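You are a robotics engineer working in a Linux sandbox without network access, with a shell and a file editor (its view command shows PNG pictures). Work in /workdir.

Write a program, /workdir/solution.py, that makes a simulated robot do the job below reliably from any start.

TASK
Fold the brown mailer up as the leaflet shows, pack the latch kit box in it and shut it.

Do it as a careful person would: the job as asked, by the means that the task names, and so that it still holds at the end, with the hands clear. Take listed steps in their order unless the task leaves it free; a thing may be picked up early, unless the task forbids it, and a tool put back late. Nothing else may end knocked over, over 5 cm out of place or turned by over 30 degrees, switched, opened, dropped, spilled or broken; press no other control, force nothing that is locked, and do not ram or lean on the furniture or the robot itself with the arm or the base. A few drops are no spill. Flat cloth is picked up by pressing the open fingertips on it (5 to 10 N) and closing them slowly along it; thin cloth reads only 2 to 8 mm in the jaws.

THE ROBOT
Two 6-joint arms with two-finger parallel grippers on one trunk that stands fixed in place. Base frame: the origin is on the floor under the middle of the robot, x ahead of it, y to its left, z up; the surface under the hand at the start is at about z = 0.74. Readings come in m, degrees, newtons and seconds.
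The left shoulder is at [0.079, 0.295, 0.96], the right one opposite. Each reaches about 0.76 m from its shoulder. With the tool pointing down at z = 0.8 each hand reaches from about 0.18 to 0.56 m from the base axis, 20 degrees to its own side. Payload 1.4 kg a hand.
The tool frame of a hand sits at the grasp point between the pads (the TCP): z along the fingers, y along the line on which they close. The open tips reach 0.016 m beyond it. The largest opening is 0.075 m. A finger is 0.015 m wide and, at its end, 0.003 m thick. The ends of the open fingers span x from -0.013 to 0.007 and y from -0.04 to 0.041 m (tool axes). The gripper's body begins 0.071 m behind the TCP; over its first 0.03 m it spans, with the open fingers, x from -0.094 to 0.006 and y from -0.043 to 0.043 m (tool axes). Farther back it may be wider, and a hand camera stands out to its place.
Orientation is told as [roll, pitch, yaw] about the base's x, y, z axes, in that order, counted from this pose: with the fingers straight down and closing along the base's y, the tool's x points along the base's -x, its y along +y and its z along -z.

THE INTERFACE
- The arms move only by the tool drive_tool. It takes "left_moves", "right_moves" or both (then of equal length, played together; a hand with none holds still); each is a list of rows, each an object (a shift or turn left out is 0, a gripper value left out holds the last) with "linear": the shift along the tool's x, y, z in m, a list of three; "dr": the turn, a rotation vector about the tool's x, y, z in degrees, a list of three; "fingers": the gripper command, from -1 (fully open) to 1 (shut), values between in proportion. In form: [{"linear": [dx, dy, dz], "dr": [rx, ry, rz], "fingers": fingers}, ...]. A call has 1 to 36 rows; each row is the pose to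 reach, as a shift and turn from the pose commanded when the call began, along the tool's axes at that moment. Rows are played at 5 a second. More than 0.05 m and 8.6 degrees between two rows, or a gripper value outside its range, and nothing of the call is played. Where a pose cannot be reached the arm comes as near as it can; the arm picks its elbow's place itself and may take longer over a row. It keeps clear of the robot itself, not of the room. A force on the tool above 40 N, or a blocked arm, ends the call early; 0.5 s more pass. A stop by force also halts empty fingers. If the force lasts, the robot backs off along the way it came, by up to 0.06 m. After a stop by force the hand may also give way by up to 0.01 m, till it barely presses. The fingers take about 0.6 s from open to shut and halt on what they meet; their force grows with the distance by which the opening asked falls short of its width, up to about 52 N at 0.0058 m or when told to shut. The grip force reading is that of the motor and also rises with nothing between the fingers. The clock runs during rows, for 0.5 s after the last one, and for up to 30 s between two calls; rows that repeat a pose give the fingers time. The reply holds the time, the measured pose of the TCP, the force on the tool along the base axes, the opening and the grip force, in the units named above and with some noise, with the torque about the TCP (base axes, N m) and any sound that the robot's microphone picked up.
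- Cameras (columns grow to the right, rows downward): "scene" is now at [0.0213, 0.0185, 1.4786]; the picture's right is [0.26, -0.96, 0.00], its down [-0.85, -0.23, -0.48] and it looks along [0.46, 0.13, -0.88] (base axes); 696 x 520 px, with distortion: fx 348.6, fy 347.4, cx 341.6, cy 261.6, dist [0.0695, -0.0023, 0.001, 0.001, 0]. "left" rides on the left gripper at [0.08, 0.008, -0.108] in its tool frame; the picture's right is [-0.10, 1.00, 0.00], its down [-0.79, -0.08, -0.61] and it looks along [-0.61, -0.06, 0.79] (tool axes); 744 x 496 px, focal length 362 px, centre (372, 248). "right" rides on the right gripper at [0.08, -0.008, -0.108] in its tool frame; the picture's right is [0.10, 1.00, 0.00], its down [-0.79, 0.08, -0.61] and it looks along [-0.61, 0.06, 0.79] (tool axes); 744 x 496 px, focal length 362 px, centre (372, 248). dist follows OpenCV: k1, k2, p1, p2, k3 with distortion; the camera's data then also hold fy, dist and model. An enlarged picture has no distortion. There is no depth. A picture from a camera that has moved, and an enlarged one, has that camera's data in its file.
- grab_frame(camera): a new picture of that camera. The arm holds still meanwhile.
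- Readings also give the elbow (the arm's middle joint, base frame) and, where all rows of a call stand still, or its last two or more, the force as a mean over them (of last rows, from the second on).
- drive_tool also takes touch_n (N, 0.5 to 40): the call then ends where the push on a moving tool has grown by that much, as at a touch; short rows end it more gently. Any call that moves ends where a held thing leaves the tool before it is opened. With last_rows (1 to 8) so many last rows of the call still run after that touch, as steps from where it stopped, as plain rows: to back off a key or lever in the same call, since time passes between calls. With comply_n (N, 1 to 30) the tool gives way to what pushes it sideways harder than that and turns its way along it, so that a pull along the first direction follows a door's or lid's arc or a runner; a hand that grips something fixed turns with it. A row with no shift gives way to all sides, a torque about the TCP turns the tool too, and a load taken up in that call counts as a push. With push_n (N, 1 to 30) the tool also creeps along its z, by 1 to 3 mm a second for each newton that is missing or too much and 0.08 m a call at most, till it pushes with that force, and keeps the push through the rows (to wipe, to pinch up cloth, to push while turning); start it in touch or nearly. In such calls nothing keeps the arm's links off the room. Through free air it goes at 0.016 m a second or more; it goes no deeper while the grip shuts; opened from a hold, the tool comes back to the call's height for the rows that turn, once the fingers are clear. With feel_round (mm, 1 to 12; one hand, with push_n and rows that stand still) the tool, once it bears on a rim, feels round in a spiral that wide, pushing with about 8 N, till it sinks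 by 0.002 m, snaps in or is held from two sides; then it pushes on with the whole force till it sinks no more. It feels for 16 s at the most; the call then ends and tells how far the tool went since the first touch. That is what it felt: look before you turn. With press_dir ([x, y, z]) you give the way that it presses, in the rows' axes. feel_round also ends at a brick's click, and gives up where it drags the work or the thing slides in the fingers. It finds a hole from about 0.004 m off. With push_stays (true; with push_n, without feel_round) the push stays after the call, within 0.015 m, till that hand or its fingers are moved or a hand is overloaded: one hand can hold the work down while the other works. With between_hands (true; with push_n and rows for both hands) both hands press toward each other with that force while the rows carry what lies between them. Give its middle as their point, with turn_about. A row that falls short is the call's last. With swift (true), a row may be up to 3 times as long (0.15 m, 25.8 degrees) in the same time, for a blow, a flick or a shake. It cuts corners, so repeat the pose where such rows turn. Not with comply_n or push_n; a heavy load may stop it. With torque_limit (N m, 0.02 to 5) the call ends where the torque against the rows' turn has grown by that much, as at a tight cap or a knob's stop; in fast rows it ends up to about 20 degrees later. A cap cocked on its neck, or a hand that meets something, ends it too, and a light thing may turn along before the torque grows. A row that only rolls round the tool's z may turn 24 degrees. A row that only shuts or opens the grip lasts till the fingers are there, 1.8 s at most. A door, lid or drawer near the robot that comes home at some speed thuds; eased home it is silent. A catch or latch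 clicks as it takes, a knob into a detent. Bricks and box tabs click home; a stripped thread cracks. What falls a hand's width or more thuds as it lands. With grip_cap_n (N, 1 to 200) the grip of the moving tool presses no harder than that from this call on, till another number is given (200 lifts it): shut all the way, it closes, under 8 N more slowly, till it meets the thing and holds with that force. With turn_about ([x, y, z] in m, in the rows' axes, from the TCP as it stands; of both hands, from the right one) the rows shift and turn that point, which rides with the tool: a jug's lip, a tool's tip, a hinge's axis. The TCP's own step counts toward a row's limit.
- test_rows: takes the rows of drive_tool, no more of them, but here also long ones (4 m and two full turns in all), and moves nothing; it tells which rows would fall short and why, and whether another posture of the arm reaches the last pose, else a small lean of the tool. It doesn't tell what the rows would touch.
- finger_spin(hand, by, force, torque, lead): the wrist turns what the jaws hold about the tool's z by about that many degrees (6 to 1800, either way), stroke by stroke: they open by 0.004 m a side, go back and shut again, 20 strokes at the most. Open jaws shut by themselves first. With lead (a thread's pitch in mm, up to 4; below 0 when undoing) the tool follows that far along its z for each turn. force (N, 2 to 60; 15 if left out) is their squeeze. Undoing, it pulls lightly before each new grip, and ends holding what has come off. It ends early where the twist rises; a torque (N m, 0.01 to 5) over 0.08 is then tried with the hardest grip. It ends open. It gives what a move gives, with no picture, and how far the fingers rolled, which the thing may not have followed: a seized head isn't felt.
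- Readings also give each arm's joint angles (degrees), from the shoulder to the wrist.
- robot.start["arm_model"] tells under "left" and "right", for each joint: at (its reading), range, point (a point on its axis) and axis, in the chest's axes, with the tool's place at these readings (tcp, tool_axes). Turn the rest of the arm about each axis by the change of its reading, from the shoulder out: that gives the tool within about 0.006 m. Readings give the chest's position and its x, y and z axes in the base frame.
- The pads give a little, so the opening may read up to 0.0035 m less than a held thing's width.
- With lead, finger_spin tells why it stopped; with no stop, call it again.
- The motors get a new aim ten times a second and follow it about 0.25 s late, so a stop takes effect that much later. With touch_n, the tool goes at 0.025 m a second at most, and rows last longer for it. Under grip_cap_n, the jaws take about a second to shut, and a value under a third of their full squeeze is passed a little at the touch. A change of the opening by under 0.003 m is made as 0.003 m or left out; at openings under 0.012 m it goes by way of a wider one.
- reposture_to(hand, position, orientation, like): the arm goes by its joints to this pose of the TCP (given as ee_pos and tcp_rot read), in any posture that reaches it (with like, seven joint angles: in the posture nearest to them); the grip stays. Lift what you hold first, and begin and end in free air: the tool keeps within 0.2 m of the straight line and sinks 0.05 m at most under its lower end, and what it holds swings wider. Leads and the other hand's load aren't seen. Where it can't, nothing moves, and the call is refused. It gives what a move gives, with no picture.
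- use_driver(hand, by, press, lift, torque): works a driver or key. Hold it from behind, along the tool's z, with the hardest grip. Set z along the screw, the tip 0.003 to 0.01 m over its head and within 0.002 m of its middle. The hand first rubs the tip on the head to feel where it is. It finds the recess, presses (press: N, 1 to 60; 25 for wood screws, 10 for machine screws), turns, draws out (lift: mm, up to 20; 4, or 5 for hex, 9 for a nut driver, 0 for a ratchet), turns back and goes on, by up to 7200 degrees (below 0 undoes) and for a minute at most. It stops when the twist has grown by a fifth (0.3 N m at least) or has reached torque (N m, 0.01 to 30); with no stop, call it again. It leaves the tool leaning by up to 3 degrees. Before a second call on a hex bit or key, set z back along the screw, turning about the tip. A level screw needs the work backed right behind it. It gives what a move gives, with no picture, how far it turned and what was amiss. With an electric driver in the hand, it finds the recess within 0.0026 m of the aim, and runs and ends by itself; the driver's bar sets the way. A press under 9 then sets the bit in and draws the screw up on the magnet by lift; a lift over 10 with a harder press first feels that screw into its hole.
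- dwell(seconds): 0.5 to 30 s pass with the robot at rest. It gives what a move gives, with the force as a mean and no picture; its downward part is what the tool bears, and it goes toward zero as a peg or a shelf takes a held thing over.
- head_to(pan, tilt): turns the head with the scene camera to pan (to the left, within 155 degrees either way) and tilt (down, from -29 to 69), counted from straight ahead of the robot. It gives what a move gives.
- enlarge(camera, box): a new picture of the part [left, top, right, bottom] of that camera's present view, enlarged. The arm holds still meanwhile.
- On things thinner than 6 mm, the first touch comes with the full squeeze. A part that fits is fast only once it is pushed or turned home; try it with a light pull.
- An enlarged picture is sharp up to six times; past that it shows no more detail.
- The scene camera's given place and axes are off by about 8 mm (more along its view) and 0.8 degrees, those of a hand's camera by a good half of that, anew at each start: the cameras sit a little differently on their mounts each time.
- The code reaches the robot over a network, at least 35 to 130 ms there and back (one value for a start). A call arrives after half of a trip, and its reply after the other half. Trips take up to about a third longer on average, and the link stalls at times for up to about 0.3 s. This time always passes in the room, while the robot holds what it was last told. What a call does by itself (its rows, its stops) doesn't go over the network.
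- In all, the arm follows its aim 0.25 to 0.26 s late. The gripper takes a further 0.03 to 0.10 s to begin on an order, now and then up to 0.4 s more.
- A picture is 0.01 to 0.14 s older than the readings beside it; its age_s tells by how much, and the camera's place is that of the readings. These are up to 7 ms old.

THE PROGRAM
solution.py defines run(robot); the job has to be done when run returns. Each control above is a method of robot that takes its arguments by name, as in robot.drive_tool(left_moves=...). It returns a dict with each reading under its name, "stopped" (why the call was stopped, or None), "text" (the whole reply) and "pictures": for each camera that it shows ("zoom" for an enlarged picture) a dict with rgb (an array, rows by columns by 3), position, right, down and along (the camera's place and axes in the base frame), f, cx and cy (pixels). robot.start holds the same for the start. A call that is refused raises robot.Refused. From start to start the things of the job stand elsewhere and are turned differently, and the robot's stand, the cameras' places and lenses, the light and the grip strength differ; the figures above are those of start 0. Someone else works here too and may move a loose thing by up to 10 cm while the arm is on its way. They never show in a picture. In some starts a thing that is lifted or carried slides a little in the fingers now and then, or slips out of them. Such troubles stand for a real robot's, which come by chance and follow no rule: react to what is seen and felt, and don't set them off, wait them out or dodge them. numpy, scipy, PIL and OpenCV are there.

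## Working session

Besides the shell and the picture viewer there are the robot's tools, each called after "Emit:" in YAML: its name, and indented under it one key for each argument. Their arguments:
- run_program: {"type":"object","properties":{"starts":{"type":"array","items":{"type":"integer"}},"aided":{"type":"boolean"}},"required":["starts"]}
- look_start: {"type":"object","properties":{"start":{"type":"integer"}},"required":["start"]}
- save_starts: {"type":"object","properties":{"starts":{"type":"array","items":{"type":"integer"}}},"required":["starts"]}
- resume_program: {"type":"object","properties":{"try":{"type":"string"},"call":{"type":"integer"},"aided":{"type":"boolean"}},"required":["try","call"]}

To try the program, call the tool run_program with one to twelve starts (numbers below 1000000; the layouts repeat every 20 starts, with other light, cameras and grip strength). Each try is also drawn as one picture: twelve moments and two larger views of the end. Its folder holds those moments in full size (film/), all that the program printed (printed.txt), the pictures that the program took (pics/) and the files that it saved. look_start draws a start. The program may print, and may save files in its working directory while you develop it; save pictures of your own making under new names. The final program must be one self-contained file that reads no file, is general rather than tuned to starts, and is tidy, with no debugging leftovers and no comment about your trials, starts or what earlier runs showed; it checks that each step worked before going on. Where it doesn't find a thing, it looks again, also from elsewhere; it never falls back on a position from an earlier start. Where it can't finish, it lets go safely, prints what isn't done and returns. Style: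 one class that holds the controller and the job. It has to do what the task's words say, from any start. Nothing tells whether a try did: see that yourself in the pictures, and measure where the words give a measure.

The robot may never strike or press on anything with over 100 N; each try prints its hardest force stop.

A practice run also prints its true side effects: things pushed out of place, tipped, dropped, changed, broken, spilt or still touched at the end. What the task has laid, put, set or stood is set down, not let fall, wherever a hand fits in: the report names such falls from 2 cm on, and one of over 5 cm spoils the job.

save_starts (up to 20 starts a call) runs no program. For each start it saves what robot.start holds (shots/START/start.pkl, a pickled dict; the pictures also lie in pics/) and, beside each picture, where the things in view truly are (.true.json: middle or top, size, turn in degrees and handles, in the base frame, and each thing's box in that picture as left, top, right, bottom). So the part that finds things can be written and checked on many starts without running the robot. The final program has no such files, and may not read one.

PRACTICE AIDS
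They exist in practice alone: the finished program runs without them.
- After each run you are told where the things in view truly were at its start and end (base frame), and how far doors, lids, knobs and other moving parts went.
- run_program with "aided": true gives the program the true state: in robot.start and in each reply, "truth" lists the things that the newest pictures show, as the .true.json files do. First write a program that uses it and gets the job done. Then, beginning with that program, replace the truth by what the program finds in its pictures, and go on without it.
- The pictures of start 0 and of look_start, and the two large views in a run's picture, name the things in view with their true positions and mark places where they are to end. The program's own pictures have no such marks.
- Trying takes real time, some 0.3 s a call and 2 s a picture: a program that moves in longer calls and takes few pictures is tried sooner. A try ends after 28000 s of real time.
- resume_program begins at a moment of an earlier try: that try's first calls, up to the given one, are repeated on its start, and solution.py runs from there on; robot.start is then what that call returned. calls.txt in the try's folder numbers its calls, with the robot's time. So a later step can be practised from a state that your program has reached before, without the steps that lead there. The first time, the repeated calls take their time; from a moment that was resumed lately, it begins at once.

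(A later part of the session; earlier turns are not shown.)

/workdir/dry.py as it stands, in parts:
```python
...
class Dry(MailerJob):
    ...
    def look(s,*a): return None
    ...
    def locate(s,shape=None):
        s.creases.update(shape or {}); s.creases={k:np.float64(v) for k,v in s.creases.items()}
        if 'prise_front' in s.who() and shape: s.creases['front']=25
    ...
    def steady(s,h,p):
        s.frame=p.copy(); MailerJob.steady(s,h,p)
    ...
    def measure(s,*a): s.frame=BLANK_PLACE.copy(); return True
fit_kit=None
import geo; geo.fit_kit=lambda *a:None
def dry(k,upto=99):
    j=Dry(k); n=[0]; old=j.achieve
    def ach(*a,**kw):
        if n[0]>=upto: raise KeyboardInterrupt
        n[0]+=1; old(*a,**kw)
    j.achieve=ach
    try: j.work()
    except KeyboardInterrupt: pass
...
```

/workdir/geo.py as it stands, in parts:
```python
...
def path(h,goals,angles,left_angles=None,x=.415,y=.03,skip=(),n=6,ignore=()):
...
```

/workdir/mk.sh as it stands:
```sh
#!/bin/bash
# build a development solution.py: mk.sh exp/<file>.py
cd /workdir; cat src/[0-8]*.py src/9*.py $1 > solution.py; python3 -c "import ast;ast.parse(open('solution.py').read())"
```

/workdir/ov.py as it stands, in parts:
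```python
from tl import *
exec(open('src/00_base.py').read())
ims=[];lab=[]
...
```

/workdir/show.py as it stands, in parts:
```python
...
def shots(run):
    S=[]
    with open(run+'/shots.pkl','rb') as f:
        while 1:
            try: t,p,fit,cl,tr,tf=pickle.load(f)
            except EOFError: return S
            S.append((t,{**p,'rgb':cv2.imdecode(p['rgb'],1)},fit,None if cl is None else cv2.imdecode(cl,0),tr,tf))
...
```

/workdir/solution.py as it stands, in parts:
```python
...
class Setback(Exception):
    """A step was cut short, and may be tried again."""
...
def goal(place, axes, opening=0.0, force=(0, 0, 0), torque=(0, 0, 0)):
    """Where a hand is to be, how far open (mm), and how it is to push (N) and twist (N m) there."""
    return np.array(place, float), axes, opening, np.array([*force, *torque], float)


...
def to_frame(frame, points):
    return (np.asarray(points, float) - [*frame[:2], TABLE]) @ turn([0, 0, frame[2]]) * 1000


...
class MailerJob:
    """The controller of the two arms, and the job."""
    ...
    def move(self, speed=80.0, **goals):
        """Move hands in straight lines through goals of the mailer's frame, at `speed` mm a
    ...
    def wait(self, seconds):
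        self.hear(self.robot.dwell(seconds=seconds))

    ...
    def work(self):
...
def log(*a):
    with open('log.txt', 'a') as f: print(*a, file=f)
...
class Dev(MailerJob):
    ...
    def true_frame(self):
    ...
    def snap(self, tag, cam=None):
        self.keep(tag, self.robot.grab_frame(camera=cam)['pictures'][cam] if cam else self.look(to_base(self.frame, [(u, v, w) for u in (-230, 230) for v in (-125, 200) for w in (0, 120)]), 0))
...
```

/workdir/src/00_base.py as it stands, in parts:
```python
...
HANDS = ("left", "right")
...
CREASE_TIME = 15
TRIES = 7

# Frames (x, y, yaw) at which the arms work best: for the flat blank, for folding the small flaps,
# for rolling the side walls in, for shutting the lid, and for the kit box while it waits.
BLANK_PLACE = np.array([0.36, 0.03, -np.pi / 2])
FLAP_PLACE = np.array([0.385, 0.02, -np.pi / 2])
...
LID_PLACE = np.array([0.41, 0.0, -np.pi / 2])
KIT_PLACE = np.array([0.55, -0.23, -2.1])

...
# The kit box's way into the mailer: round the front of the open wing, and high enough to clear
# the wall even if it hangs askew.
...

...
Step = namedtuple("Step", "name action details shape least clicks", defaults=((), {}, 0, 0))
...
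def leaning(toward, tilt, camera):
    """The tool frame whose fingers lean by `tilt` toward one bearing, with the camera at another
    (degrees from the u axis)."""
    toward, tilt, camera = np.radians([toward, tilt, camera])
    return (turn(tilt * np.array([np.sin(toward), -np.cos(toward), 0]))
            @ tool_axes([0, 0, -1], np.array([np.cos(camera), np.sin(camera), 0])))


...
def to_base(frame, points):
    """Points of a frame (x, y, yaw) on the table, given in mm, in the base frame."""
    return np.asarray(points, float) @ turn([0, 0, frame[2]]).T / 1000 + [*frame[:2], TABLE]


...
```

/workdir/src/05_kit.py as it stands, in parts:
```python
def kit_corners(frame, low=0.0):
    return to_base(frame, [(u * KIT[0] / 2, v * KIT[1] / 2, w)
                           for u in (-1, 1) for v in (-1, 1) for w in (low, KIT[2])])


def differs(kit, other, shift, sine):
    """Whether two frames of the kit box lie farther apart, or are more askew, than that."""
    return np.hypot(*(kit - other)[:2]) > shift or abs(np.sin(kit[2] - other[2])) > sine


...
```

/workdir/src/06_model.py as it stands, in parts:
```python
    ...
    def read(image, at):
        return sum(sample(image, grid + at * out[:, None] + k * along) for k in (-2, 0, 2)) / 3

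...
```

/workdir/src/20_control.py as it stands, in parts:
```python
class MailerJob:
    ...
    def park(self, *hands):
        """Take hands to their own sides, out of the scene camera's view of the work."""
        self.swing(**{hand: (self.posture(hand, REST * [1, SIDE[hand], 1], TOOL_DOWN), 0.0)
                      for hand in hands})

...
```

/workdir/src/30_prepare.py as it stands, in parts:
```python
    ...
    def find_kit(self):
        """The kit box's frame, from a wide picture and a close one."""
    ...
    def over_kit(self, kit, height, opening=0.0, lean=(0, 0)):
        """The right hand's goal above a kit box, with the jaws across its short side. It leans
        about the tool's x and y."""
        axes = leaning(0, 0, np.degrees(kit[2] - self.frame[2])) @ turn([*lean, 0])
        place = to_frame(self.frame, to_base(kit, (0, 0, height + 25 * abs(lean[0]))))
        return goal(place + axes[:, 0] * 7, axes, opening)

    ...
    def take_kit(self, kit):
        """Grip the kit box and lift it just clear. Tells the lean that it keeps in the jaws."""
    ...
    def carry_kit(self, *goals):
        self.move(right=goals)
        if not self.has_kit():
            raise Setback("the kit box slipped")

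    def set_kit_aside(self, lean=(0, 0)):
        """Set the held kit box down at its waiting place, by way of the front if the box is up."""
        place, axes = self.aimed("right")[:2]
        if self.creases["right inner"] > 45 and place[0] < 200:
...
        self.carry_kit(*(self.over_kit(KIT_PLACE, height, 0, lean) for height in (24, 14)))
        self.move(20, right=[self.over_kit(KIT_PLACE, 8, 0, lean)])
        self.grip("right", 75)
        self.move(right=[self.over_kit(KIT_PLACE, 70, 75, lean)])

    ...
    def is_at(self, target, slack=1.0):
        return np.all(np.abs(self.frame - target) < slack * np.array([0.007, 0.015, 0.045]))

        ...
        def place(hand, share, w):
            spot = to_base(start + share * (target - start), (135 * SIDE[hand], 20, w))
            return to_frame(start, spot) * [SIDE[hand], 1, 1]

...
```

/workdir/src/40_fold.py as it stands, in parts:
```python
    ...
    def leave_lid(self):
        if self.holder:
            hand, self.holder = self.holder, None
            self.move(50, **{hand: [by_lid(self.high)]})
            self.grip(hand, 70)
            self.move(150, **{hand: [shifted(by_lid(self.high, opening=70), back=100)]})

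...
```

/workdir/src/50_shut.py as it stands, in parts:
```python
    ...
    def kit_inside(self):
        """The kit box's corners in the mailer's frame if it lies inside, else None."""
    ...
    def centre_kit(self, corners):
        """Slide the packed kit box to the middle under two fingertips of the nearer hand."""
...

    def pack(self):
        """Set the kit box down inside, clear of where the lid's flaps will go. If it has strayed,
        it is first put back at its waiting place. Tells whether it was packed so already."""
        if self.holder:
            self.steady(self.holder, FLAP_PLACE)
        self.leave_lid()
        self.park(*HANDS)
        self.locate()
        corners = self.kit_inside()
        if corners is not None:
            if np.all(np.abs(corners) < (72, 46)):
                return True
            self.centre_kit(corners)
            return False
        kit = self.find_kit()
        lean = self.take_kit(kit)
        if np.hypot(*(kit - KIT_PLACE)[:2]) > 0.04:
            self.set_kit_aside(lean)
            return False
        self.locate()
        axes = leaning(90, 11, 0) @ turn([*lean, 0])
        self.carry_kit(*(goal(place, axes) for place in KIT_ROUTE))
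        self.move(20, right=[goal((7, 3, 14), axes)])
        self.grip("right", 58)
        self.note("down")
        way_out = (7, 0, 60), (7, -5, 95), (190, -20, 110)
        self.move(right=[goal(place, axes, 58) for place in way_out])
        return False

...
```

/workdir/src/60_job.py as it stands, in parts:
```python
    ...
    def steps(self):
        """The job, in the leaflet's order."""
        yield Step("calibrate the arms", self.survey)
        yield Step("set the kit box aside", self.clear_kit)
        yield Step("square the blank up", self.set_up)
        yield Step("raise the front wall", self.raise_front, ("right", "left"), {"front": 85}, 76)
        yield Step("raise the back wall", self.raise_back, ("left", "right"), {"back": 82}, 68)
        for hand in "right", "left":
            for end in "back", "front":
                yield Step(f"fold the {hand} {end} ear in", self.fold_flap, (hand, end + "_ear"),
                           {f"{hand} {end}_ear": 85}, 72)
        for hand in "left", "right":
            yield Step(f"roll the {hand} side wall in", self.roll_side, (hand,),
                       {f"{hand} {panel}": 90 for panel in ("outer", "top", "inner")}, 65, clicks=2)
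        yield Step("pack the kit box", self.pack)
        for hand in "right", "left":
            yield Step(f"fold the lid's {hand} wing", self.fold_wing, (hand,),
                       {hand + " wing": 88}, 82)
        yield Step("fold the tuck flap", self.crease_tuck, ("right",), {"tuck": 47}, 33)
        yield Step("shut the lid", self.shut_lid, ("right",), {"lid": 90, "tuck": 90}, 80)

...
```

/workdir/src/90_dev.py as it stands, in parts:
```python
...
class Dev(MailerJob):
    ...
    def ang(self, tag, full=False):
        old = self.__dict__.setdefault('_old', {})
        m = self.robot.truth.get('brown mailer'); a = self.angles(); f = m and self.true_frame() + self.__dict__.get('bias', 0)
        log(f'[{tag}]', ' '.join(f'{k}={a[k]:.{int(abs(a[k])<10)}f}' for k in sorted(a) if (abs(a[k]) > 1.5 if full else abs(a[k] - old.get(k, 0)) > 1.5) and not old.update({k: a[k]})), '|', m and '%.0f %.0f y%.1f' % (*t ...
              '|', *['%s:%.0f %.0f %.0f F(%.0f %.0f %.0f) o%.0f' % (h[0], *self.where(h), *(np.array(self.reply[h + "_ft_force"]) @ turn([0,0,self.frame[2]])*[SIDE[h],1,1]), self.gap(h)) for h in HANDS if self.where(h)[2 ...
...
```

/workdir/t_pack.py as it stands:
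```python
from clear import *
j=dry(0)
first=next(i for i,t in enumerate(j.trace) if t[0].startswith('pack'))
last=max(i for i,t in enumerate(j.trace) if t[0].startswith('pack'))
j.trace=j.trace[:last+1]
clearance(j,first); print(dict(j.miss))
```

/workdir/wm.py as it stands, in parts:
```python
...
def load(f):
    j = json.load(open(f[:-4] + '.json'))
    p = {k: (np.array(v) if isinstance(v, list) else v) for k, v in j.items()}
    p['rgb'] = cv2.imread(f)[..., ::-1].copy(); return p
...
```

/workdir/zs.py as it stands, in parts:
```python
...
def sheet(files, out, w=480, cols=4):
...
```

```bash
cd /workdir
for s in 60 61 62 63 65; do echo "## $s"; sed -n '/=== 11 /,/=== 12 /p' runs/093_start$s/log.txt | grep -E "^KIT|steady|SETB" | cut -c1-170; done; grep -l "thud" runs/0[789]*/log.txt; grep -H -E "kit box.*cut short" runs/0[789]*/printed.txt | cut -c1-150; echo; grep -H -A1 -E "SETBACK.*(kit)" runs/0[78]*/log.txt | cut -c1-200 | head -20
```

```text
## 60
[steady]  | 0 0 y0.5 | l:63 62 113 F(-1 -2 5) o2 r:184 6 109 F(-1 1 -0) o22
KIT lift (array([243.9, 178.4,  30. ]), 'yaw 60 tilt 0', [0.756, 0.784]) hand [257.5 161.2  20.8] gap 49.7 box [0.2 0.1 0.1]
KIT c (array([-4.1, 10.8, 30. ]), 'yaw 91 tilt 11', [0.751, 0.788]) hand [ 8.7 -0.2 20.4] gap 49.7 box [0.  0.1 0.3]
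KIT down (array([-3.2, 10.7, 17. ]), 'yaw 90 tilt 0', [0.743, 0.771]) hand [ 8.2  0.7 11.8] gap 57.7 box [-4.2 23.8 -0.3]
SETBACK FORCED ['pack', 'note']
[steady] lid=-2.0 | 0 -0 y0.0 | l:64 60 115 F(-0 -3 9) o2
KIT slid (array([ 4.9,  9.1, 17. ]), 'yaw 89 tilt 0', [0.743, 0.771]) hand [ 1.9 -1.  31.8] gap 43.7 box [-0.1 -0.2  0.2]
[steady]  | 0 -0 y0.2 | r:28 -57 119 F(-0 2 -1) o44
## 61
[steady] B=90 iR=91 tR=89 | -0 1 y0.0 UP0 t1 | r:182 -0 109 F(-0 -0 -1) o22
KIT lift (array([244.9, 155.6,  25. ]), 'yaw 60 tilt 1', [0.75, 0.78]) hand [262.9 147.2  14.7] gap 49.8 box [-0.   0.5  0.2]
KIT c (array([-7.1, -5.8, 27. ]), 'yaw 91 tilt 10', [0.749, 0.786]) hand [11.  -1.6 16.3] gap 49.8 box [0.  0.5 0.2]
KIT down (array([-8.1, -2.6, 17. ]), 'yaw 90 tilt 0', [0.743, 0.771]) hand [ 9.7  4.  18. ] gap 57.8 box [  4.5 -23.7   0.1]
SETBACK FORCED ['pack', 'note']
[steady] lid=-1.5 | -0 -0 y0.1 | r:64 60 113 F(0 -2 7) o2
KIT slid (array([-8.8, -1.1, 17. ]), 'yaw 90 tilt 0', [0.743, 0.771]) hand [ 63.6  60.  113.2] gap 2.0 box [-0.3  0.   0.1]
[steady]  | 0 -0 y0.1 | l:27 -57 120 F(-1 2 -0) o44
## 62
[steady]  | -0 -0 y-0.1 | r:182 6 110 F(-0 0 -0) o22
KIT lift (array([244.1, 177.5,  34. ]), 'yaw -121 tilt 0', [0.76, 0.789]) hand [253.9 169.   23.6] gap 49.8 box [ 0.  -0.2 -0. ]
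KIT c (array([-2.4, -0.7, 31. ]), 'yaw -91 tilt 9', [0.753, 0.789]) hand [ 7.8 -1.8 20.8] gap 49.8 box [-0.1 -0.1  0.1]
KIT down (array([-4.5,  0.2, 17. ]), 'yaw -79 tilt 0', [0.743, 0.771]) hand [ 5.6 -0.2 11. ] gap 57.8 box [-13.6  21.6  -7.1]
SETBACK FORCED ['pack', 'note']
[steady]  | -1 -0 y0.1 | l:64 59 112 F(-1 -1 7) o2
KIT slid (array([ 4.9, 12.9, 17. ]), 'yaw -85 tilt 0', [0.743, 0.771]) hand [ 1.5  0.6 31.3] gap 44.2 box [0.4 1.2 0.7]
[steady]  | -1 0 y0.6 | r:28 -57 121 F(-2 1 -1) o44
## 63
[steady]  | 1 0 y0.2 UP0 t1 | r:182 4 108 F(-1 1 1) o22
KIT lift (array([246.3, 166.8,  31. ]), 'yaw 60 tilt 0', [0.757, 0.785]) hand [252.6 159.6  17.5] gap 49.7 box [-0.  -0.2 -0.1]
KIT c (array([-0.4, -1.6, 33. ]), 'yaw 91 tilt 10', [0.755, 0.792]) hand [ 6.8 -0.7 20.2] gap 49.7 box [-0.1 -0.3  0.1]
KIT down (array([-2.4,  1.5, 17. ]), 'yaw 91 tilt 0', [0.743, 0.771]) hand [5.  2.6 9.8] gap 57.8 box [-2.9  0.5  0.9]
## 65
[steady] B=90 | -1 0 y-0.3 UP0 t1 | r:177 6 110 F(-1 0 -1) o22
KIT lift (array([244.2, 170.8,  31. ]), 'yaw -120 tilt 0', [0.757, 0.785]) hand [250.4 168.1  18.3] gap 50.0 box [0.4 0.2 0.1]
KIT c (array([ 0.3, -5.4, 30. ]), 'yaw -90 tilt 10', [0.752, 0.789]) hand [ 6.7 -0.9 18.6] gap 50.0 box [0.2 0.4 0.2]
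KIT down (array([ 1.3, -5.3, 17. ]), 'yaw -90 tilt 0', [0.743, 0.771]) hand [8.3 0.  9.8] gap 57.8 box [-2.4  1.3  1.2]
runs/093_start64/log.txt
runs/090_start29/printed.txt:An attempt to pack the kit box was cut short: the kit box was missed
runs/091_start43/printed.txt:An attempt to set the kit box aside was cut short: the kit box was missed
runs/093_start59/printed.txt:An attempt to pack the kit box was cut short: the mailer is not as expected
runs/093_start60/printed.txt:An attempt to pack the kit box was cut short: FORCED
runs/093_start61/printed.txt:An attempt to pack the kit box was cut short: FORCED
runs/093_start62/printed.txt:An attempt to pack the kit box was cut short: FORCED
runs/093_start64/printed.txt:An attempt to pack the kit box was cut short: stopped in row 11 (right hand): the held thing left the tool; the commanded
runs/093_start64/printed.txt:An attempt to pack the kit box was cut short: the mailer is not as expected
runs/093_start65/printed.txt:An attempt to set the kit box aside was cut short: a finger came down on the kit box

runs/077_start0/log.txt:SETBACK the kit box has been moved ['clear_kit', 'take_kit']
runs/077_start0/log.txt-[at setback]  | -0 -0 y0.1 | r:183 227 85 F(3 -1 0) o75
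--
runs/080_start1/log.txt:SETBACK stopped in row 10 (right hand): the held thing left the tool; the commanded pose is now the measured one ['pack', 'carry_kit', 'move', 'play', 'give_up_move']
runs/080_start1/log.txt-[at setback]  | -0 0 y0.2 | r:261 -5 28 F(-0 0 -2) o31
--
runs/080_start9/log.txt:SETBACK the right arm does not reach its place ['pack', 'take_kit', 'reach', 'posture']
runs/080_start9/log.txt-[at setback] wL=8.8 | -0 -0 y-0.5 |
--
runs/080_start9/log.txt:SETBACK the right arm does not reach its place ['pack', 'take_kit', 'reach', 'posture']
runs/080_start9/log.txt-[at setback]  | -0 -0 y-0.5 |
--
runs/080_start9/log.txt:SETBACK the right arm does not reach its place ['pack', 'take_kit', 'reach', 'posture']
runs/080_start9/log.txt-[at setback]  | -0 -0 y-0.5 |
--
runs/080_start9/log.txt:SETBACK the right arm does not reach its place ['pack', 'take_kit', 'reach', 'posture']
runs/080_start9/log.txt-[at setback]  | -0 -0 y-0.5 |
--
runs/080_start9/log.txt:SETBACK the right arm does not reach its place ['pack', 'take_kit', 'reach', 'posture']
runs/080_start9/log.txt-[at setback]  | -0 -0 y-0.5 |
```

```bash
cd /workdir && for s in 54 59 60 61 62 65; do echo "## $s"; sed -n '/=== 12 /,/=== 15 /p' runs/093_start$s/log.txt | grep -E "===|over|measure" | cut -c1-130 | awk '/===/{print $0;next} /over/{o=$0; getline; print "   ",substr(o,1,40),"=>",$0}' | cut -c1-170; done; python3 - <<'EOF'
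import pickle,glob
for s in (54,59,60,61,62,65):
    f=open(f'runs/093_start{s}/shots.pkl','rb'); out=[]
    while True:
        try: tag,pic,fit,clear,ang,tf=pickle.load(f)
        except EOFError: break
        if tag in('m12','m13','m14') and fit: out.append(f"{tag} R{fit[1]['right wing']:.0f}/{ang.get('wR',0):.0f} L{fit[1]['left wing']:.0f}/{ang.get('wL',0):.0f}")
    print(s,' | '.join(o for o in out if 'R0/' not in o and 'R1/' not in o and 'R-' not in o))
EOF
```

```text
## 54
=== 12 call 401 t 732 real 1894: fold the lid's right wing
    [over]  | 0 0 y-0.8 | =>   measure 0.97 at [382.2  18.9 -91.2] err [-0.3 -0.4 -0.1] eLB=82/90 wR=98/92 eLF=82/90
=== 13 call 426 t 783 real 2066: fold the lid's left wing
    [over]  | -1 2 y-1.0 | l:45 31 135 F(1 - =>   measure 0.97 at [384.   19.2 -92.7] err [-0.3 -0.3 -0.1] eRB=84/90 eLB=81/90
=== 14 call 452 t 838 real 2251: fold the tuck flap
    [over] lid=2.3 tuck=82 | 1 1 y0.3 | r:54 =>   measure 0.95 at [412.6   2.8 -90.5] err [0.1 0.6 0. ] lid=-5/1 eRF=84/90 eRB=84/90 B=94/90 tL=98/90
=== 15 call 467 t 878 real 2358: shut the lid
## 59
=== 12 call 445 t 810 real 2140: fold the lid's right wing
    [over]  | -0 -1 y-0.2 | =>   measure 0.96 at [381.   24.1 -90.6] err [-0.  -0.1  0.1] wL=8/4 eLB=82/90 eLF=82/90 eRB=97/90
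=== 13 call 467 t 857 real 2281: fold the lid's left wing
    [over]  | 0 1 y-0.8 | =>   measure 0.97 at [381.7  24.  -91.7] err [0.2 0.  0. ] eRB=96/90 iR=96/90 eLB=83/90
=== 14 call 493 t 911 real 2459: fold the tuck flap
    [over] lid=2.0 tuck=82 | 1 0 y0.4 | r:53 =>   measure 0.94 at [414.7   1.  -89.7] err [ 0.6 -0.1  0.2] iR=96/90 eRF=83/90 tL=95/90
=== 15 call 508 t 951 real 2544: shut the lid
## 60
=== 12 call 433 t 793 real 2045: fold the lid's right wing
    [over]  | -0 -0 y0.2 | =>   measure 0.98 at [386.6  18.4 -90. ] err [-0.1  0.1 -0.2] eLB=82/90 eLF=83/90 eRB=85/90
=== 13 call 455 t 840 real 2186: fold the lid's left wing
    [over]  | 1 1 y-0.1 | =>   measure 0.98 at [386.1  17.9 -90.8] err [-0.3 -0.1 -0. ] eRB=84/90 iR=95/89 eLB=83/90
=== 14 call 481 t 895 real 2353: fold the tuck flap
    [over] lid=1.8 tuck=82 | -0 2 y0.6 | r:5 =>   measure 0.96 at [417.4   2.7 -89.9] err [-0.3  0.2 -0.1] iR=94/89 eRF=83/90 eRB=83/90
=== 15 call 496 t 935 real 2444: shut the lid
## 61
=== 12 call 449 t 832 real 2150: fold the lid's right wing
    [over]  | -0 -0 y-0.1 | =>   measure 0.98 at [384.4  17.5 -90.4] err [ 0.   0.4 -0.1] eLB=82/90 iL=86/92 eLF=84/90 tR=83/88 eRB=83/90
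=== 13 call 471 t 880 real 2283: fold the lid's left wing
    [over]  | 1 1 y-0.3 | =>   measure 0.98 at [384.7  17.9 -91.1] err [-0.3  0.5 -0.1] eRB=82/90 iR=97/91 eLB=84/90 iL=85/92
=== 14 call 497 t 934 real 2444: fold the tuck flap
    [over] lid=2.9 tuck=81 | 0 3 y0.7 | r:54 =>   measure 0.94 at [416.8   2.6 -89.8] err [-0.1 -0.3 -0.3] iR=100/91 eRF=98/90 eRB=83/90 tL=97/88
=== 15 call 512 t 975 real 2530: shut the lid
## 62
=== 12 call 445 t 813 real 2106: fold the lid's right wing
    [over]  | -0 -1 y-0.6 | =>   measure 0.97 at [378.8  24.6 -91.6] err [0.1 0.4 0.1] eLB=81/90 iL=85/89 eLF=82/90
=== 13 call 467 t 861 real 2253: fold the lid's left wing
    [over]  | -0 1 y-0.7 | =>   measure 0.97 at [379.6  25.  -92.8] err [ 0.2  0.1 -0.1] eRB=85/90 iR=95/91 eLB=82/90 iL=84/89
=== 14 call 493 t 916 real 2433: fold the tuck flap
    [over] lid=1.1 tuck=84 | 1 1 y0.1 | r:55 =>   measure 0.93 at [414.1   6.4 -90.3] err [-0.1  0.7  0. ] eRF=82/90 eRB=83/90 iL=84/89
=== 15 call 508 t 956 real 2518: shut the lid
## 65
=== 12 call 421 t 790 real 2036: fold the lid's right wing
    [over]  | -0 -0 y-0.0 | =>   measure 0.96 at [377.8  22.7 -90.2] err [-0.2  0.1 -0. ] eLB=82/90 eLF=83/90 eRB=83/90
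=== 13 call 443 t 837 real 2183: fold the lid's left wing
    [over]  | -0 1 y-0.9 | =>   measure 0.97 at [378.9  22.7 -91.6] err [-0.1 -0.3 -0.2] eRB=83/90 eLB=82/90
=== 14 call 469 t 890 real 2366: fold the tuck flap
    [over] lid=1.2 tuck=83 | 1 1 y-0.2 | r:5 =>   measure 0.94 at [414.1   4.3 -91. ] err [-0.  -0.1 -0. ] eRB=83/90 eRF=83/90
=== 15 call 484 t 930 real 2466: shut the lid
54 m12 R98/92 L7/4 | m12 R94/92 L7/4 | m13 R94/92 L10/9 | m13 R94/92 L88/86 | m13 R95/92 L88/86 | m14 R95/92 L88/86 | m14 R95/92 L88/86
59 m12 R89/88 L8/4 | m12 R90/88 L8/4 | m13 R90/88 L10/9 | m13 R90/88 L92/89 | m13 R91/88 L91/89 | m14 R91/88 L91/89 | m14 R91/88 L92/89
60 m12 R90/88 L8/4 | m12 R90/88 L8/4 | m13 R91/88 L10/9 | m13 R90/88 L94/91 | m13 R90/88 L94/91 | m14 R90/88 L94/91 | m14 R90/88 L93/91
61 m12 R87/88 L8/4 | m12 R87/88 L7/4 | m13 R87/88 L9/9 | m13 R87/88 L91/89 | m13 R87/88 L91/89 | m14 R88/88 L90/89 | m14 R88/88 L90/89
62 m12 R90/88 L8/4 | m12 R90/88 L8/4 | m13 R91/88 L10/9 | m13 R91/88 L90/88 | m13 R91/88 L90/88 | m14 R91/88 L90/88 | m14 R91/88 L90/88
65 m12 R91/90 L8/4 | m12 R92/90 L8/4 | m13 R92/90 L11/9 | m13 R92/90 L89/87 | m13 R93/90 L89/87 | m14 R92/90 L90/87 | m14 R91/90 L90/87
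```

```bash
cd /workdir && python3 - <<'EOF'
def sub(path, old, new):
    s = open(path).read(); assert s.count(old) == 1, (path, old, s.count(old)); open(path, 'w').write(s.replace(old, new))
sub('src/00_base.py', '''# the wall even if it hangs askew.
KIT_ROUTE = ((290, 0, 40), (200, -15, 125), (7, -12, 125), (7, -3, 70), (7, 3, 24))''',
'''# the wall even if it has slid down in the jaws.
KIT_ROUTE = ((290, 0, 40), (185, -15, 112), (7, -12, 112), (7, -3, 70), (7, 3, 24))''')
sub('src/00_base.py', '''# for rolling the side walls in, for shutting the lid, and for the kit box while it waits.
''', '''# for rolling the side walls in, for shutting the lid, for the mailer out of the right hand's way,
# and for the kit box while it waits.
''')
sub('src/00_base.py', '''KIT_PLACE = np''', '''ASIDE_PLACE = np.array([0.385, 0.14, -np.pi / 2])
KIT_PLACE = np''')
s = open('src/30_prepare.py').read()
old = s[s.index('        """Set the held kit box down at its waiting place, by way'):s.index('        self.carry_kit(*(self.over_kit(KIT_PLACE, height')]
print(old)
s = s.replace("((*place[:2], 125), *KIT_ROUTE[1::-1])", "((*place[:2], 112), *KIT_ROUTE[1::-1])")
open('src/30_prepare.py', 'w').write(s)
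s = open('src/50_shut.py').read()
a, b = s.index('    def pack(self)'), s.index('        self.locate()\n        axes = leaning(90, 11, 0)')
s = s[:a] + '''    def pack(self):
        """Set the kit box down inside, clear of where the lid's flaps will go. If it has strayed,
        the mailer is held aside while it is put back at its waiting place. Tells whether it was
        packed already."""
        if self.holder or not self.is_at(FLAP_PLACE, 2):
            self.steady(self.holder or "left", FLAP_PLACE)
        self.leave_lid()
        self.park(*HANDS)
        self.locate()
        corners = self.kit_inside()
        if corners is not None:
            if np.all(np.abs(corners) < (72, 46)):
                return True
            self.centre_kit(corners)
            return False
        kit = fit_kit(self.look(kit_corners(KIT_PLACE), 40), KIT_PLACE[:2])
        if kit is None or differs(kit, KIT_PLACE, 0.03, 0.5):
            self.steady("left", ASIDE_PLACE)
            self.set_kit_aside(self.take_kit(self.find_kit()))
            return False
        lean = self.take_kit(kit)
''' + s[b:]
open('src/50_shut.py', 'w').write(s)
sub('src/60_job.py', 'yield Step("pack the kit box", self.pack)', 'yield Step("pack the kit box", self.pack)')
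sub('dry.py', "fit_kit=None\nimport geo; geo.fit_kit=lambda *a:None", """fit_kit=None
import geo, sys
def _fk(pic,*a):
    f=sys._getframe(1)
    if f.f_code.co_name!='pack': return None
    s=f.f_locals['self']; stray=s.__dict__.setdefault('strays',[(150,-5,0),(170,-60,.8),(150,160,-.4)])
    if stray: o=stray.pop(0); s.kit=np.array([*to_base(s.frame,(*o[:2],0))[:2],s.frame[2]+o[2]])
    return s.kit
geo.fit_kit=_fk""")
EOF
sed -i 's/^TRIES = 7/TRIES = 8/' src/00_base.py; sed -n '/def pack/,/def fold_wing/p' src/50_shut.py; OMP_NUM_THREADS=1 python3 t_pack.py | cut -c1-200 | grep -v leave_lid; grep "=== 11" runs/093_start65/log.txt
```

```text
        """Set the held kit box down at its waiting place, by way of the front if the box is up."""
        place, axes = self.aimed("right")[:2]
        if self.creases["right inner"] > 45 and place[0] < 200:
            self.carry_kit(*(goal(at, axes) for at in ((*place[:2], 125), *KIT_ROUTE[1::-1])))

    def pack(self):
        """Set the kit box down inside, clear of where the lid's flaps will go. If it has strayed,
        the mailer is held aside while it is put back at its waiting place. Tells whether it was
        packed already."""
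        if self.holder or not self.is_at(FLAP_PLACE, 2):
            self.steady(self.holder or "left", FLAP_PLACE)
        self.leave_lid()
        self.park(*HANDS)
        self.locate()
        corners = self.kit_inside()
        if corners is not None:
            if np.all(np.abs(corners) < (72, 46)):
                return True
            self.centre_kit(corners)
            return False
        kit = fit_kit(self.look(kit_corners(KIT_PLACE), 40), KIT_PLACE[:2])
        if kit is None or differs(kit, KIT_PLACE, 0.03, 0.5):
            self.steady("left", ASIDE_PLACE)
            self.set_kit_aside(self.take_kit(self.find_kit()))
            return False
        lean = self.take_kit(kit)
        self.locate()
        axes = leaning(90, 11, 0) @ turn([*lean, 0])
        self.carry_kit(*(goal(place, axes) for place in KIT_ROUTE))
        self.move(20, right=[goal((7, 3, 14), axes)])
        self.grip("right", 58)
        self.note("down")
        way_out = (7, 0, 60), (7, -5, 95), (190, -20, 110)
        self.move(right=[goal(place, axes, 58) for place in way_out])
        return False

    def fold_wing(self, hand):
The mailer is folded, packed and shut.
321 pack/centre_kit | right card 11 body/Rlid 12/17;
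336 pack/centre_kit | left card 0 body/Rtuck 4/7;
337 pack/centre_kit | left card 0 body/Rlid 0/18;
353 pack/centre_kit | right card 11 body/Rlid 11/16;
{'pack/steady/steady/take_lid/reach left': 2, 'pack/take_kit/reach right': 2, 'crease_tuck right': 2}
=== 11 call 388 t 734 real 1899: pack the kit box
```

```bash
cd /workdir && cat > exp/v3.py <<'EOF'
def kitlog(j, tag):
    j.snap(tag); k = j.robot.truth.get('latch kit box'); tf = j.true_frame()
    log('KIT', tag, k and (to_frame(j.frame if tf is None else tf, k['centre']), 'yaw %.0f tilt %.0f' % (k['yaw'] + 0, k['tilt']), k['foot_top_z']), 'box', tf is not None and (tf + j.bias - j.frame) * [1000, 1000, 57.3])
def carry(j, *goals):
    if len(goals) == 5 and DROPS:
        u = DROPS.pop(0); axes = goals[0][1]
        at = np.array([u, np.interp(u, (7, 185, 290), (-12, -15, 0)), np.interp(u, (185, 290), (112, 40))])
        j.move(right=[goals[0], *([goals[1]] if u < 185 else []), goal(at, axes)])
        j.move(right=[goal(at + (-10, 0, 0), axes, 60)]); j.wait(1); kitlog(j, f'drop{u}')
        raise Setback('FORCED drop')
    MailerJob.carry_kit(j, *goals)
Dev.carry_kit = carry
_note0 = Dev.note
def note(j, tag, *a):
    _note0(j, tag, *a)
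    if tag in ('down', 'slid'): kitlog(j, tag)
Dev.note = note
_flap = Dev.fold_flap
def flap(j, hand, name, farther=0):
    if name == 'wing' and WING == 'under' and farther == 0: farther = -1 if hand == 'right' else -2
    if name == 'wing' and WING == 'over': farther = 2
    _flap(j, hand, name, farther)
Dev.fold_flap = flap
def experiment(j):
    j.load('093_start65/cp_11.pkl'); j.stop_at = STOP
    j.work()
EOF
cat > cfg.sh <<'EOF'
#!/bin/bash
# cfg.sh exp/file "python lines"
cd /workdir; (echo "$2"; cat $1) > /tmp/exp_cfg.py; ./mk.sh /tmp/exp_cfg.py
EOF
chmod +x cfg.sh; ./cfg.sh exp/v3.py "DROPS=[165,140]; WING='under'; STOP=99"; tail -3 solution.py
```

```text
def experiment(j):
    j.load('093_start65/cp_11.pkl'); j.stop_at = STOP
    j.work()
```

Emit:
resume_program:
  try: "093_start65"
  call: 388
  aided: true

```text
start 65: the program ran to its end; ended at 1265 s after 266 calls; force stops 0; side effects: none; picture: runs/094_start65/film.png
truly, at the start (base frame, m): brown mailer middle [0.37, 0.253, 0.741], turned -64.0 degrees; latch kit box middle [0.516, -0.066, 0.754], turned -153.0 degrees; brown mailer inside top [0.374, 0.255, 0.743], turned -64.0 degrees; brown mailer left outer wall middle [0.315, 0.365, 0.741], turned to -0.0 degrees (shut 90.0, open 0.0); brown mailer left wall top middle [0.299, 0.396, 0.741], turned to 0.0 degrees (shut 90.0, open 0.0); brown mailer left inner wall middle [0.284, 0.427, 0.741], turned to 0.0 degrees (shut 90.0, open 0.0); brown mailer left back ear middle [0.398, 0.397, 0.741], turned to 0.0 degrees (shut 90.0, open 0.0); brown mailer left front ear middle [0.239, 0.317, 0.741], turned to -0.0 degrees (shut 90.0, open 0.0); brown mailer back wall middle [0.451, 0.293, 0.741], turned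 to -0.0 degrees (shut 90.0, open 0.0); brown mailer front wall middle [0.29, 0.213, 0.741], turned to 0.0 degrees (shut 90.0, open 0.0); brown mailer left lid wing middle [0.485, 0.427, 0.741], turned to 0.0 degrees (shut 90.0, open 0.0); brown mailer lid middle [0.531, 0.333, 0.741], turned to -0.0 degrees (shut 90.0, open 0.0); brown mailer right outer wall middle [0.426, 0.141, 0.741], turned to -0.0 degrees (shut 90.0, open 0.0); brown mailer right back ear middle [0.502, 0.189, 0.741], turned to 0.0 degrees (shut 90.0, open 0.0); brown mailer right front ear middle [0.342, 0.109, 0.741], turned to -0.0 degrees (shut 90.0, open 0.0); brown mailer right wall top middle [0.442, 0.11, 0.741], turned to 0.0 degrees (shut 90.0, open 0.0)
truly, at the end (base frame, m): brown mailer middle [0.403, -0.001, 0.741], turned -92.0 degrees; latch kit box middle [0.404, -0.003, 0.757], turned -92.0 degrees; brown mailer inside top [0.407, -0.001, 0.743], turned -92.0 degrees; brown mailer right wall top middle [0.401, -0.091, 0.805], turned to 89.5 degrees (shut 90.0, open 0.0); brown mailer left wall top middle [0.406, 0.089, 0.805], turned to 90.1 degrees (shut 90.0, open 0.0); brown mailer right front ear middle [0.368, -0.09, 0.772], turned to 89.5 degrees (shut 90.0, open 0.0); brown mailer left front ear middle [0.373, 0.09, 0.772], turned to 89.5 degrees (shut 90.0, open 0.0); ice chest middle [0.517, -0.73, 0.828], turned -90.0 degrees; brown mailer right outer wall middle [0.4, -0.095, 0.773], turned to 89.6 degrees (shut 90.0, open 0.0); brown mailer left outer wall middle [0.406, 0.092, 0.773], turned to 89.6 degrees (shut 90.0, open 0.0); brown mailer right inner wall middle [0.401, -0.088, 0.774], turned to 89.8 degrees (shut 90.0, open 0.0); brown mailer right lid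 wing middle [0.402, -0.083, 0.779], turned to 91.2 degrees (shut 90.0, open 0.0); brown mailer left inner wall middle [0.406, 0.085, 0.773], turned to 89.2 degrees (shut 90.0, open 0.0); brown mailer left lid wing middle [0.407, 0.08, 0.779], turned to 91.0 degrees (shut 90.0, open 0.0); brown mailer right back ear middle [0.433, -0.092, 0.771], turned to 89.5 degrees (shut 90.0, open 0.0)
truly, parts that move: brown mailer left outer wall turns from 90 (shut) to 0 (open) degrees: -0 at the start, -0.6 to 90.5 on the way, 89.6 at the end; brown mailer left wall top turns from 90 (shut) to 0 (open) degrees: 0 at the start, 0 to 91 on the way, 90.1 at the end; brown mailer left inner wall turns from 90 (shut) to 0 (open) degrees: 0 at the start, -0.1 to 100.5 on the way, 89.2 at the end; brown mailer left back ear turns from 90 (shut) to 0 (open) degrees: 0 at the start, -6 to 139.8 on the way, 89.5 at the end; brown mailer left front ear turns from 90 (shut) to 0 (open) degrees: -0 at the start, -18.5 to 149.2 on the way, 89.5 at the end; brown mailer back wall turns from 90 (shut) to 0 (open) degrees: -0 at the start, -0.2 to 108.9 on the way, 90.8 at the end; brown mailer front wall turns from 90 (shut) to 0 (open) degrees: 0 at the start, 0 to 143 on the way, 89.4 at the end; brown mailer left lid wing turns from 90 (shut) to 0 (open) degrees: 0 at the start, 0 to 152.3 on the way, 91 at the end
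An attempt to pack the kit box was cut short: FORCED drop
retry 11 pack the kit box
An attempt to pack the kit box was cut short: FORCED drop
retry 11 pack the kit box
retry 11 pack the kit box
retry 11 pack the kit box
The mailer is folded, packed and shut.
```

```bash
cd /workdir; ls -d runs/09[3-9]* | tr '\n' ' '; echo; grep -E "===|^KIT|SETB|retry|kit \[|hover|gripped|steady|heard" runs/094_start65/log.txt | cut -c1-170; python3 - <<'EOF'
import pickle
f=open('runs/094_start65/shots.pkl','rb'); out=[]; i=0
while True:
    try: tag,pic,fit,clear,ang,tf=pickle.load(f)
    except EOFError: break
    if tag in('m12','m13','m14') and fit: out.append(f"{tag} R{fit[1]['right wing']:.0f}/{ang.get('wR',0):.0f} L{fit[1]['left wing']:.0f}/{ang.get('wL',0):.0f}")
    if not tag.startswith('m'): print(i,tag,end='; ')
    i+=1
print(); print(' | '.join(out))
EOF
```

```text
runs/093_start54 runs/093_start59 runs/093_start60 runs/093_start61 runs/093_start62 runs/093_start63 runs/093_start64 runs/093_start65 runs/094_start65 
=== 11 call 388 t 734 real 1468: pack the kit box
[steady] B=90 | -1 0 y-0.2 UP0 t1 | r:178 5 109 F(-0 1 -0) o22
hover [ 551.  -225.4   59.3] ([0.549, -0.227, 0.754], -120.0, 0) [ 0.4 -0.4]
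[gripped] F=89 wL=9.1 | -0 0 y0.1 | r:251 165 4 F(0 -0 0) o50
   call 409 heard thud
KIT drop165 (array([148.3, -24.8,  14. ]), 'yaw -92 tilt 0', [0.74, 0.768]) box [0.  0.4 0.2]
SETBACK FORCED drop ['pack', 'carry']
[steady]  | -1 0 y-0.0 UP0 t1 | l:66 62 112 F(1 0 8) o2
kit [ 355.8 -126.4   87.5] ([0.354, -0.128, 0.754], -92.0, 0)
hover None ([0.354, -0.128, 0.754], -92.0, 0) [-0.  0.]
[gripped]  | -1 -0 y-0.1 UP0 t1 | r:270 -33 6 F(-1 1 4) o50
--- retry call 452
[steady]  | -1 -0 y-0.2 | r:255 170 69 F(-0 2 -0) o75
hover [ 547.  -228.5   59.3] ([0.545, -0.23, 0.754], -120.0, 0) [ 0. -0.]
[gripped] wL=9.2 | -0 0 y-0.0 | r:253 166 5 F(-0 1 2) o50
KIT drop140 (array([132.5, -17.5,  47. ]), 'yaw -91 tilt 45', [0.74, 0.834]) box [ 0.5  3.7 -0.3]
SETBACK FORCED drop ['pack', 'carry']
--- retry call 486
[steady]  | -1 0 y0.0 UP0 t1 | l:66 61 114 F(-0 -1 8) o2
kit [ 359.9 -102.8   88.3] ([0.358, -0.104, 0.754], -92.0, 0)
hover None ([0.358, -0.104, 0.754], -92.0, 0) [ 0. -0.]
[gripped]  | -1 0 y0.1 UP0 t1 | r:248 -32 4 F(1 -0 1) o50
--- retry call 516
[steady]  | 0 0 y0.0 UP0 t1 | l:65 61 114 F(3 -2 9) o2 r:254 167 67 F(0 -0 -0) o74
hover [ 548.6 -229.8   58.6] ([0.546, -0.231, 0.754], -121.0, 0) [ 0. -0.]
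[gripped] wL=9.1 | -0 0 y0.0 | r:253 163 3 F(1 -1 0) o50
KIT down (array([ 1.5,  0.4, 17. ]), 'yaw -89 tilt 0', [0.743, 0.771]) box [-2.2  1.2  1.1]
--- retry call 540
=== 12 call 543 t 1002 real 2044: fold the lid's right wing
[steady]  | 0 0 y0.3 | l:63 60 113 F(1 -1 7) o2
[steady] wR=82 | 0 0 y0.1 | r:169 25 164 F(-1 -1 -0) o0
=== 13 call 579 t 1082 real 2258: fold the lid's left wing
[steady] wL=9.2 | -1 1 y-0.5 | l:147 62 167 F(-0 -1 1) o70 r:58 62 162 F(-0 1 9) o2
[steady] wL=75 | -1 1 y-0.5 | l:168 18 163 F(0 -0 -0) o0
=== 14 call 619 t 1170 real 2543: fold the tuck flap
[steady] wL=91 | -0 1 y-0.3 |
=== 15 call 634 t 1210 real 2635: shut the lid
3 drop165; 4 setback; 13 drop140; 14 setback; 23 down; 
m12 R1/-1 L9/4 | m12 R84/82 L8/4 | m12 R94/91 L8/4 | m12 R94/91 L8/4 | m13 R94/91 L10/9 | m13 R94/91 L77/75 | m13 R95/91 L93/91 | m13 R95/91 L93/91 | m14 R94/91 L94/91 | m14 R94/91 L94/91
```

```bash
cd /workdir; ./cfg.sh exp/v3.py "DROPS=[120,85]; WING=''; STOP=12"; tail -1 solution.py
```

```text
    j.work()
```

Emit:
resume_program:
  try: "093_start65"
  call: 388
  aided: true

```text
start 65: the program ran to its end; ended at 940 s after 131 calls; force stops 0; side effects: spares latch was dropped, not set down; latch kit box was let fall 5 cm into its place; picture: runs/095_start65/film.png
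truly, at the start (base frame, m): brown mailer middle [0.37, 0.253, 0.741], turned -64.0 degrees; latch kit box middle [0.516, -0.066, 0.754], turned -153.0 degrees; brown mailer inside top [0.374, 0.255, 0.743], turned -64.0 degrees; brown mailer left outer wall middle [0.315, 0.365, 0.741], turned to -0.0 degrees (shut 90.0, open 0.0); brown mailer left wall top middle [0.299, 0.396, 0.741], turned to 0.0 degrees (shut 90.0, open 0.0); brown mailer left inner wall middle [0.284, 0.427, 0.741], turned to 0.0 degrees (shut 90.0, open 0.0); brown mailer left back ear middle [0.398, 0.397, 0.741], turned to 0.0 degrees (shut 90.0, open 0.0); brown mailer left front ear middle [0.239, 0.317, 0.741], turned to -0.0 degrees (shut 90.0, open 0.0); brown mailer back wall middle [0.451, 0.293, 0.741], turned to -0.0 degrees (shut 90.0, open 0.0); brown mailer front wall middle [0.29, 0.213, 0.741], turned to 0.0 degrees (shut 90.0, open 0.0); brown mailer left lid wing middle [0.485, 0.427, 0.741], turned to 0.0 degrees (shut 90.0, open 0.0); brown mailer lid middle [0.531, 0.333, 0.741], turned to -0.0 degrees (shut 90.0, open 0.0); brown mailer right outer wall middle [0.426, 0.141, 0.741], turned to -0.0 degrees (shut 90.0, open 0.0); brown mailer right back ear middle [0.502, 0.189, 0.741], turned to 0.0 degrees (shut 90.0, open 0.0); brown mailer right front ear middle [0.342, 0.109, 0.741], turned to -0.0 degrees (shut 90.0, open 0.0); brown mailer right wall top middle [0.442, 0.11, 0.741], turned to 0.0 degrees (shut 90.0, open 0.0)
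truly, at the end (base frame, m): brown mailer middle [0.391, 0.139, 0.741], turned -91.0 degrees; latch kit box middle [0.377, 0.078, 0.793], turned 89.0 degrees; brown mailer inside top [0.395, 0.139, 0.743], turned -91.0 degrees; brown mailer left lid wing middle [0.45, 0.243, 0.863], turned to 8.6 degrees (shut 90.0, open 0.0); brown mailer left wall top middle [0.393, 0.229, 0.804], turned to 90.7 degrees (shut 90.0, open 0.0); brown mailer left outer wall middle [0.393, 0.232, 0.773], turned to 89.6 degrees (shut 90.0, open 0.0); brown mailer left inner wall middle [0.393, 0.225, 0.773], turned to 88.7 degrees (shut 90.0, open 0.0); brown mailer front wall middle [0.332, 0.139, 0.773], turned to 89.5 degrees (shut 90.0, open 0.0); brown mailer tuck flap middle [0.454, 0.138, 0.947], turned to -0.1 degrees (shut 90.0, open 0.0); brown mailer lid middle [0.452, 0.138, 0.862], turned to -1.5 degrees (shut 90.0, open 0.0); brown mailer back wall middle [0.45, 0.138, 0.773], turned to 89.9 degrees (shut 90.0, open 0.0); ice chest middle [0.517, -0.73, 0.828], turned -90.0 degrees
truly, parts that move: brown mailer left outer wall turns from 90 (shut) to 0 (open) degrees: -0 at the start, -0 to 89.6 on the way, 89.6 at the end; brown mailer left wall top turns from 90 (shut) to 0 (open) degrees: 0 at the start, 0 to 90.9 on the way, 90.7 at the end; brown mailer left inner wall turns from 90 (shut) to 0 (open) degrees: 0 at the start, 0 to 88.7 on the way, 88.7 at the end; brown mailer left back ear turns from 90 (shut) to 0 (open) degrees: 0 at the start, 0 to 0 on the way, 0 at the end; brown mailer left front ear turns from 90 (shut) to 0 (open) degrees: -0 at the start, -0 to 89.5 on the way, 89.5 at the end; brown mailer back wall turns from 90 (shut) to 0 (open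) degrees: -0 at the start, -0 to 90 on the way, 89.9 at the end; brown mailer front wall turns from 90 (shut) to 0 (open) degrees: 0 at the start, 0 to 89.5 on the way, 89.5 at the end; brown mailer left lid wing turns from 90 (shut) to 0 (open) degrees: 0 at the start, 0 to 9.2 on the way, 8.6 at the end
An attempt to pack the kit box was cut short: FORCED drop
retry 11 pack the kit box
An attempt to pack the kit box was cut short: FORCED drop
retry 11 pack the kit box
Stopped: the kit box was not found. Not done: pack the kit box, fold the lid's right wing, fold the lid's left wing, fold the tuck flap, shut the lid.
```

```bash
cd /workdir; grep -E "===|^KIT|SETB|retry|kit \[|hover|gripped|heard" runs/095_start65/log.txt | cut -c1-170; python3 - <<'EOF'
import glob, zs, os
fs = sorted(glob.glob('runs/095_start65/pics/*_zoom.png')); print(len(fs), [os.path.basename(f)[:3] for f in fs])
import cv2, numpy as np
pick = fs[-12:-4]
zs.sheet(pick, 'v/a.png', 440)
EOF
```

```text
=== 11 call 388 t 734 real 1: pack the kit box
hover [ 550.9 -225.4   59.2] ([0.549, -0.227, 0.754], -120.0, 0) [ 0.4 -0.4]
[gripped] F=89 wL=9.2 | -0 0 y0.1 | r:252 166 0 F(0 -1 1) o50
KIT drop120 (array([194.9, -46.2,  14. ]), 'yaw 71 tilt 180', [0.74, 0.768]) box [0.4 0.5 0.1]
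SETBACK FORCED drop ['pack', 'carry']
kit [ 333.8 -172.    70.9] ([0.332, -0.174, 0.754], 71.0, 180)
hover None ([0.332, -0.174, 0.754], 71.0, 180) [-0.  0.]
[gripped]  | -1 0 y-0.3 | r:320 -60 6 F(1 -1 2) o50
--- retry call 450
hover [ 550.4 -227.6   59.6] ([0.548, -0.229, 0.754], 60.0, 180) [ 0.2 -0.2]
[gripped] wL=9.2 | -0 0 y0.1 | r:255 166 5 F(1 -1 1) o50
KIT drop85 (array([ 60.4, -12.6,  53. ]), 'yaw 91 tilt 125', [0.743, 0.844]) box [ 0.5 -0.6  0.5]
SETBACK FORCED drop ['pack', 'carry']
--- retry call 484
36 ['439', '442', '448', '449', '450', '452', '457', '463', '464', '474', '476', '477', '478', '485', '488', '491', '492', '494', '506', '512', '513', '514', '517', '522', '527', '528', '538', '540', '541', '542', '550', '553', '555', '558', '561', '564']
```

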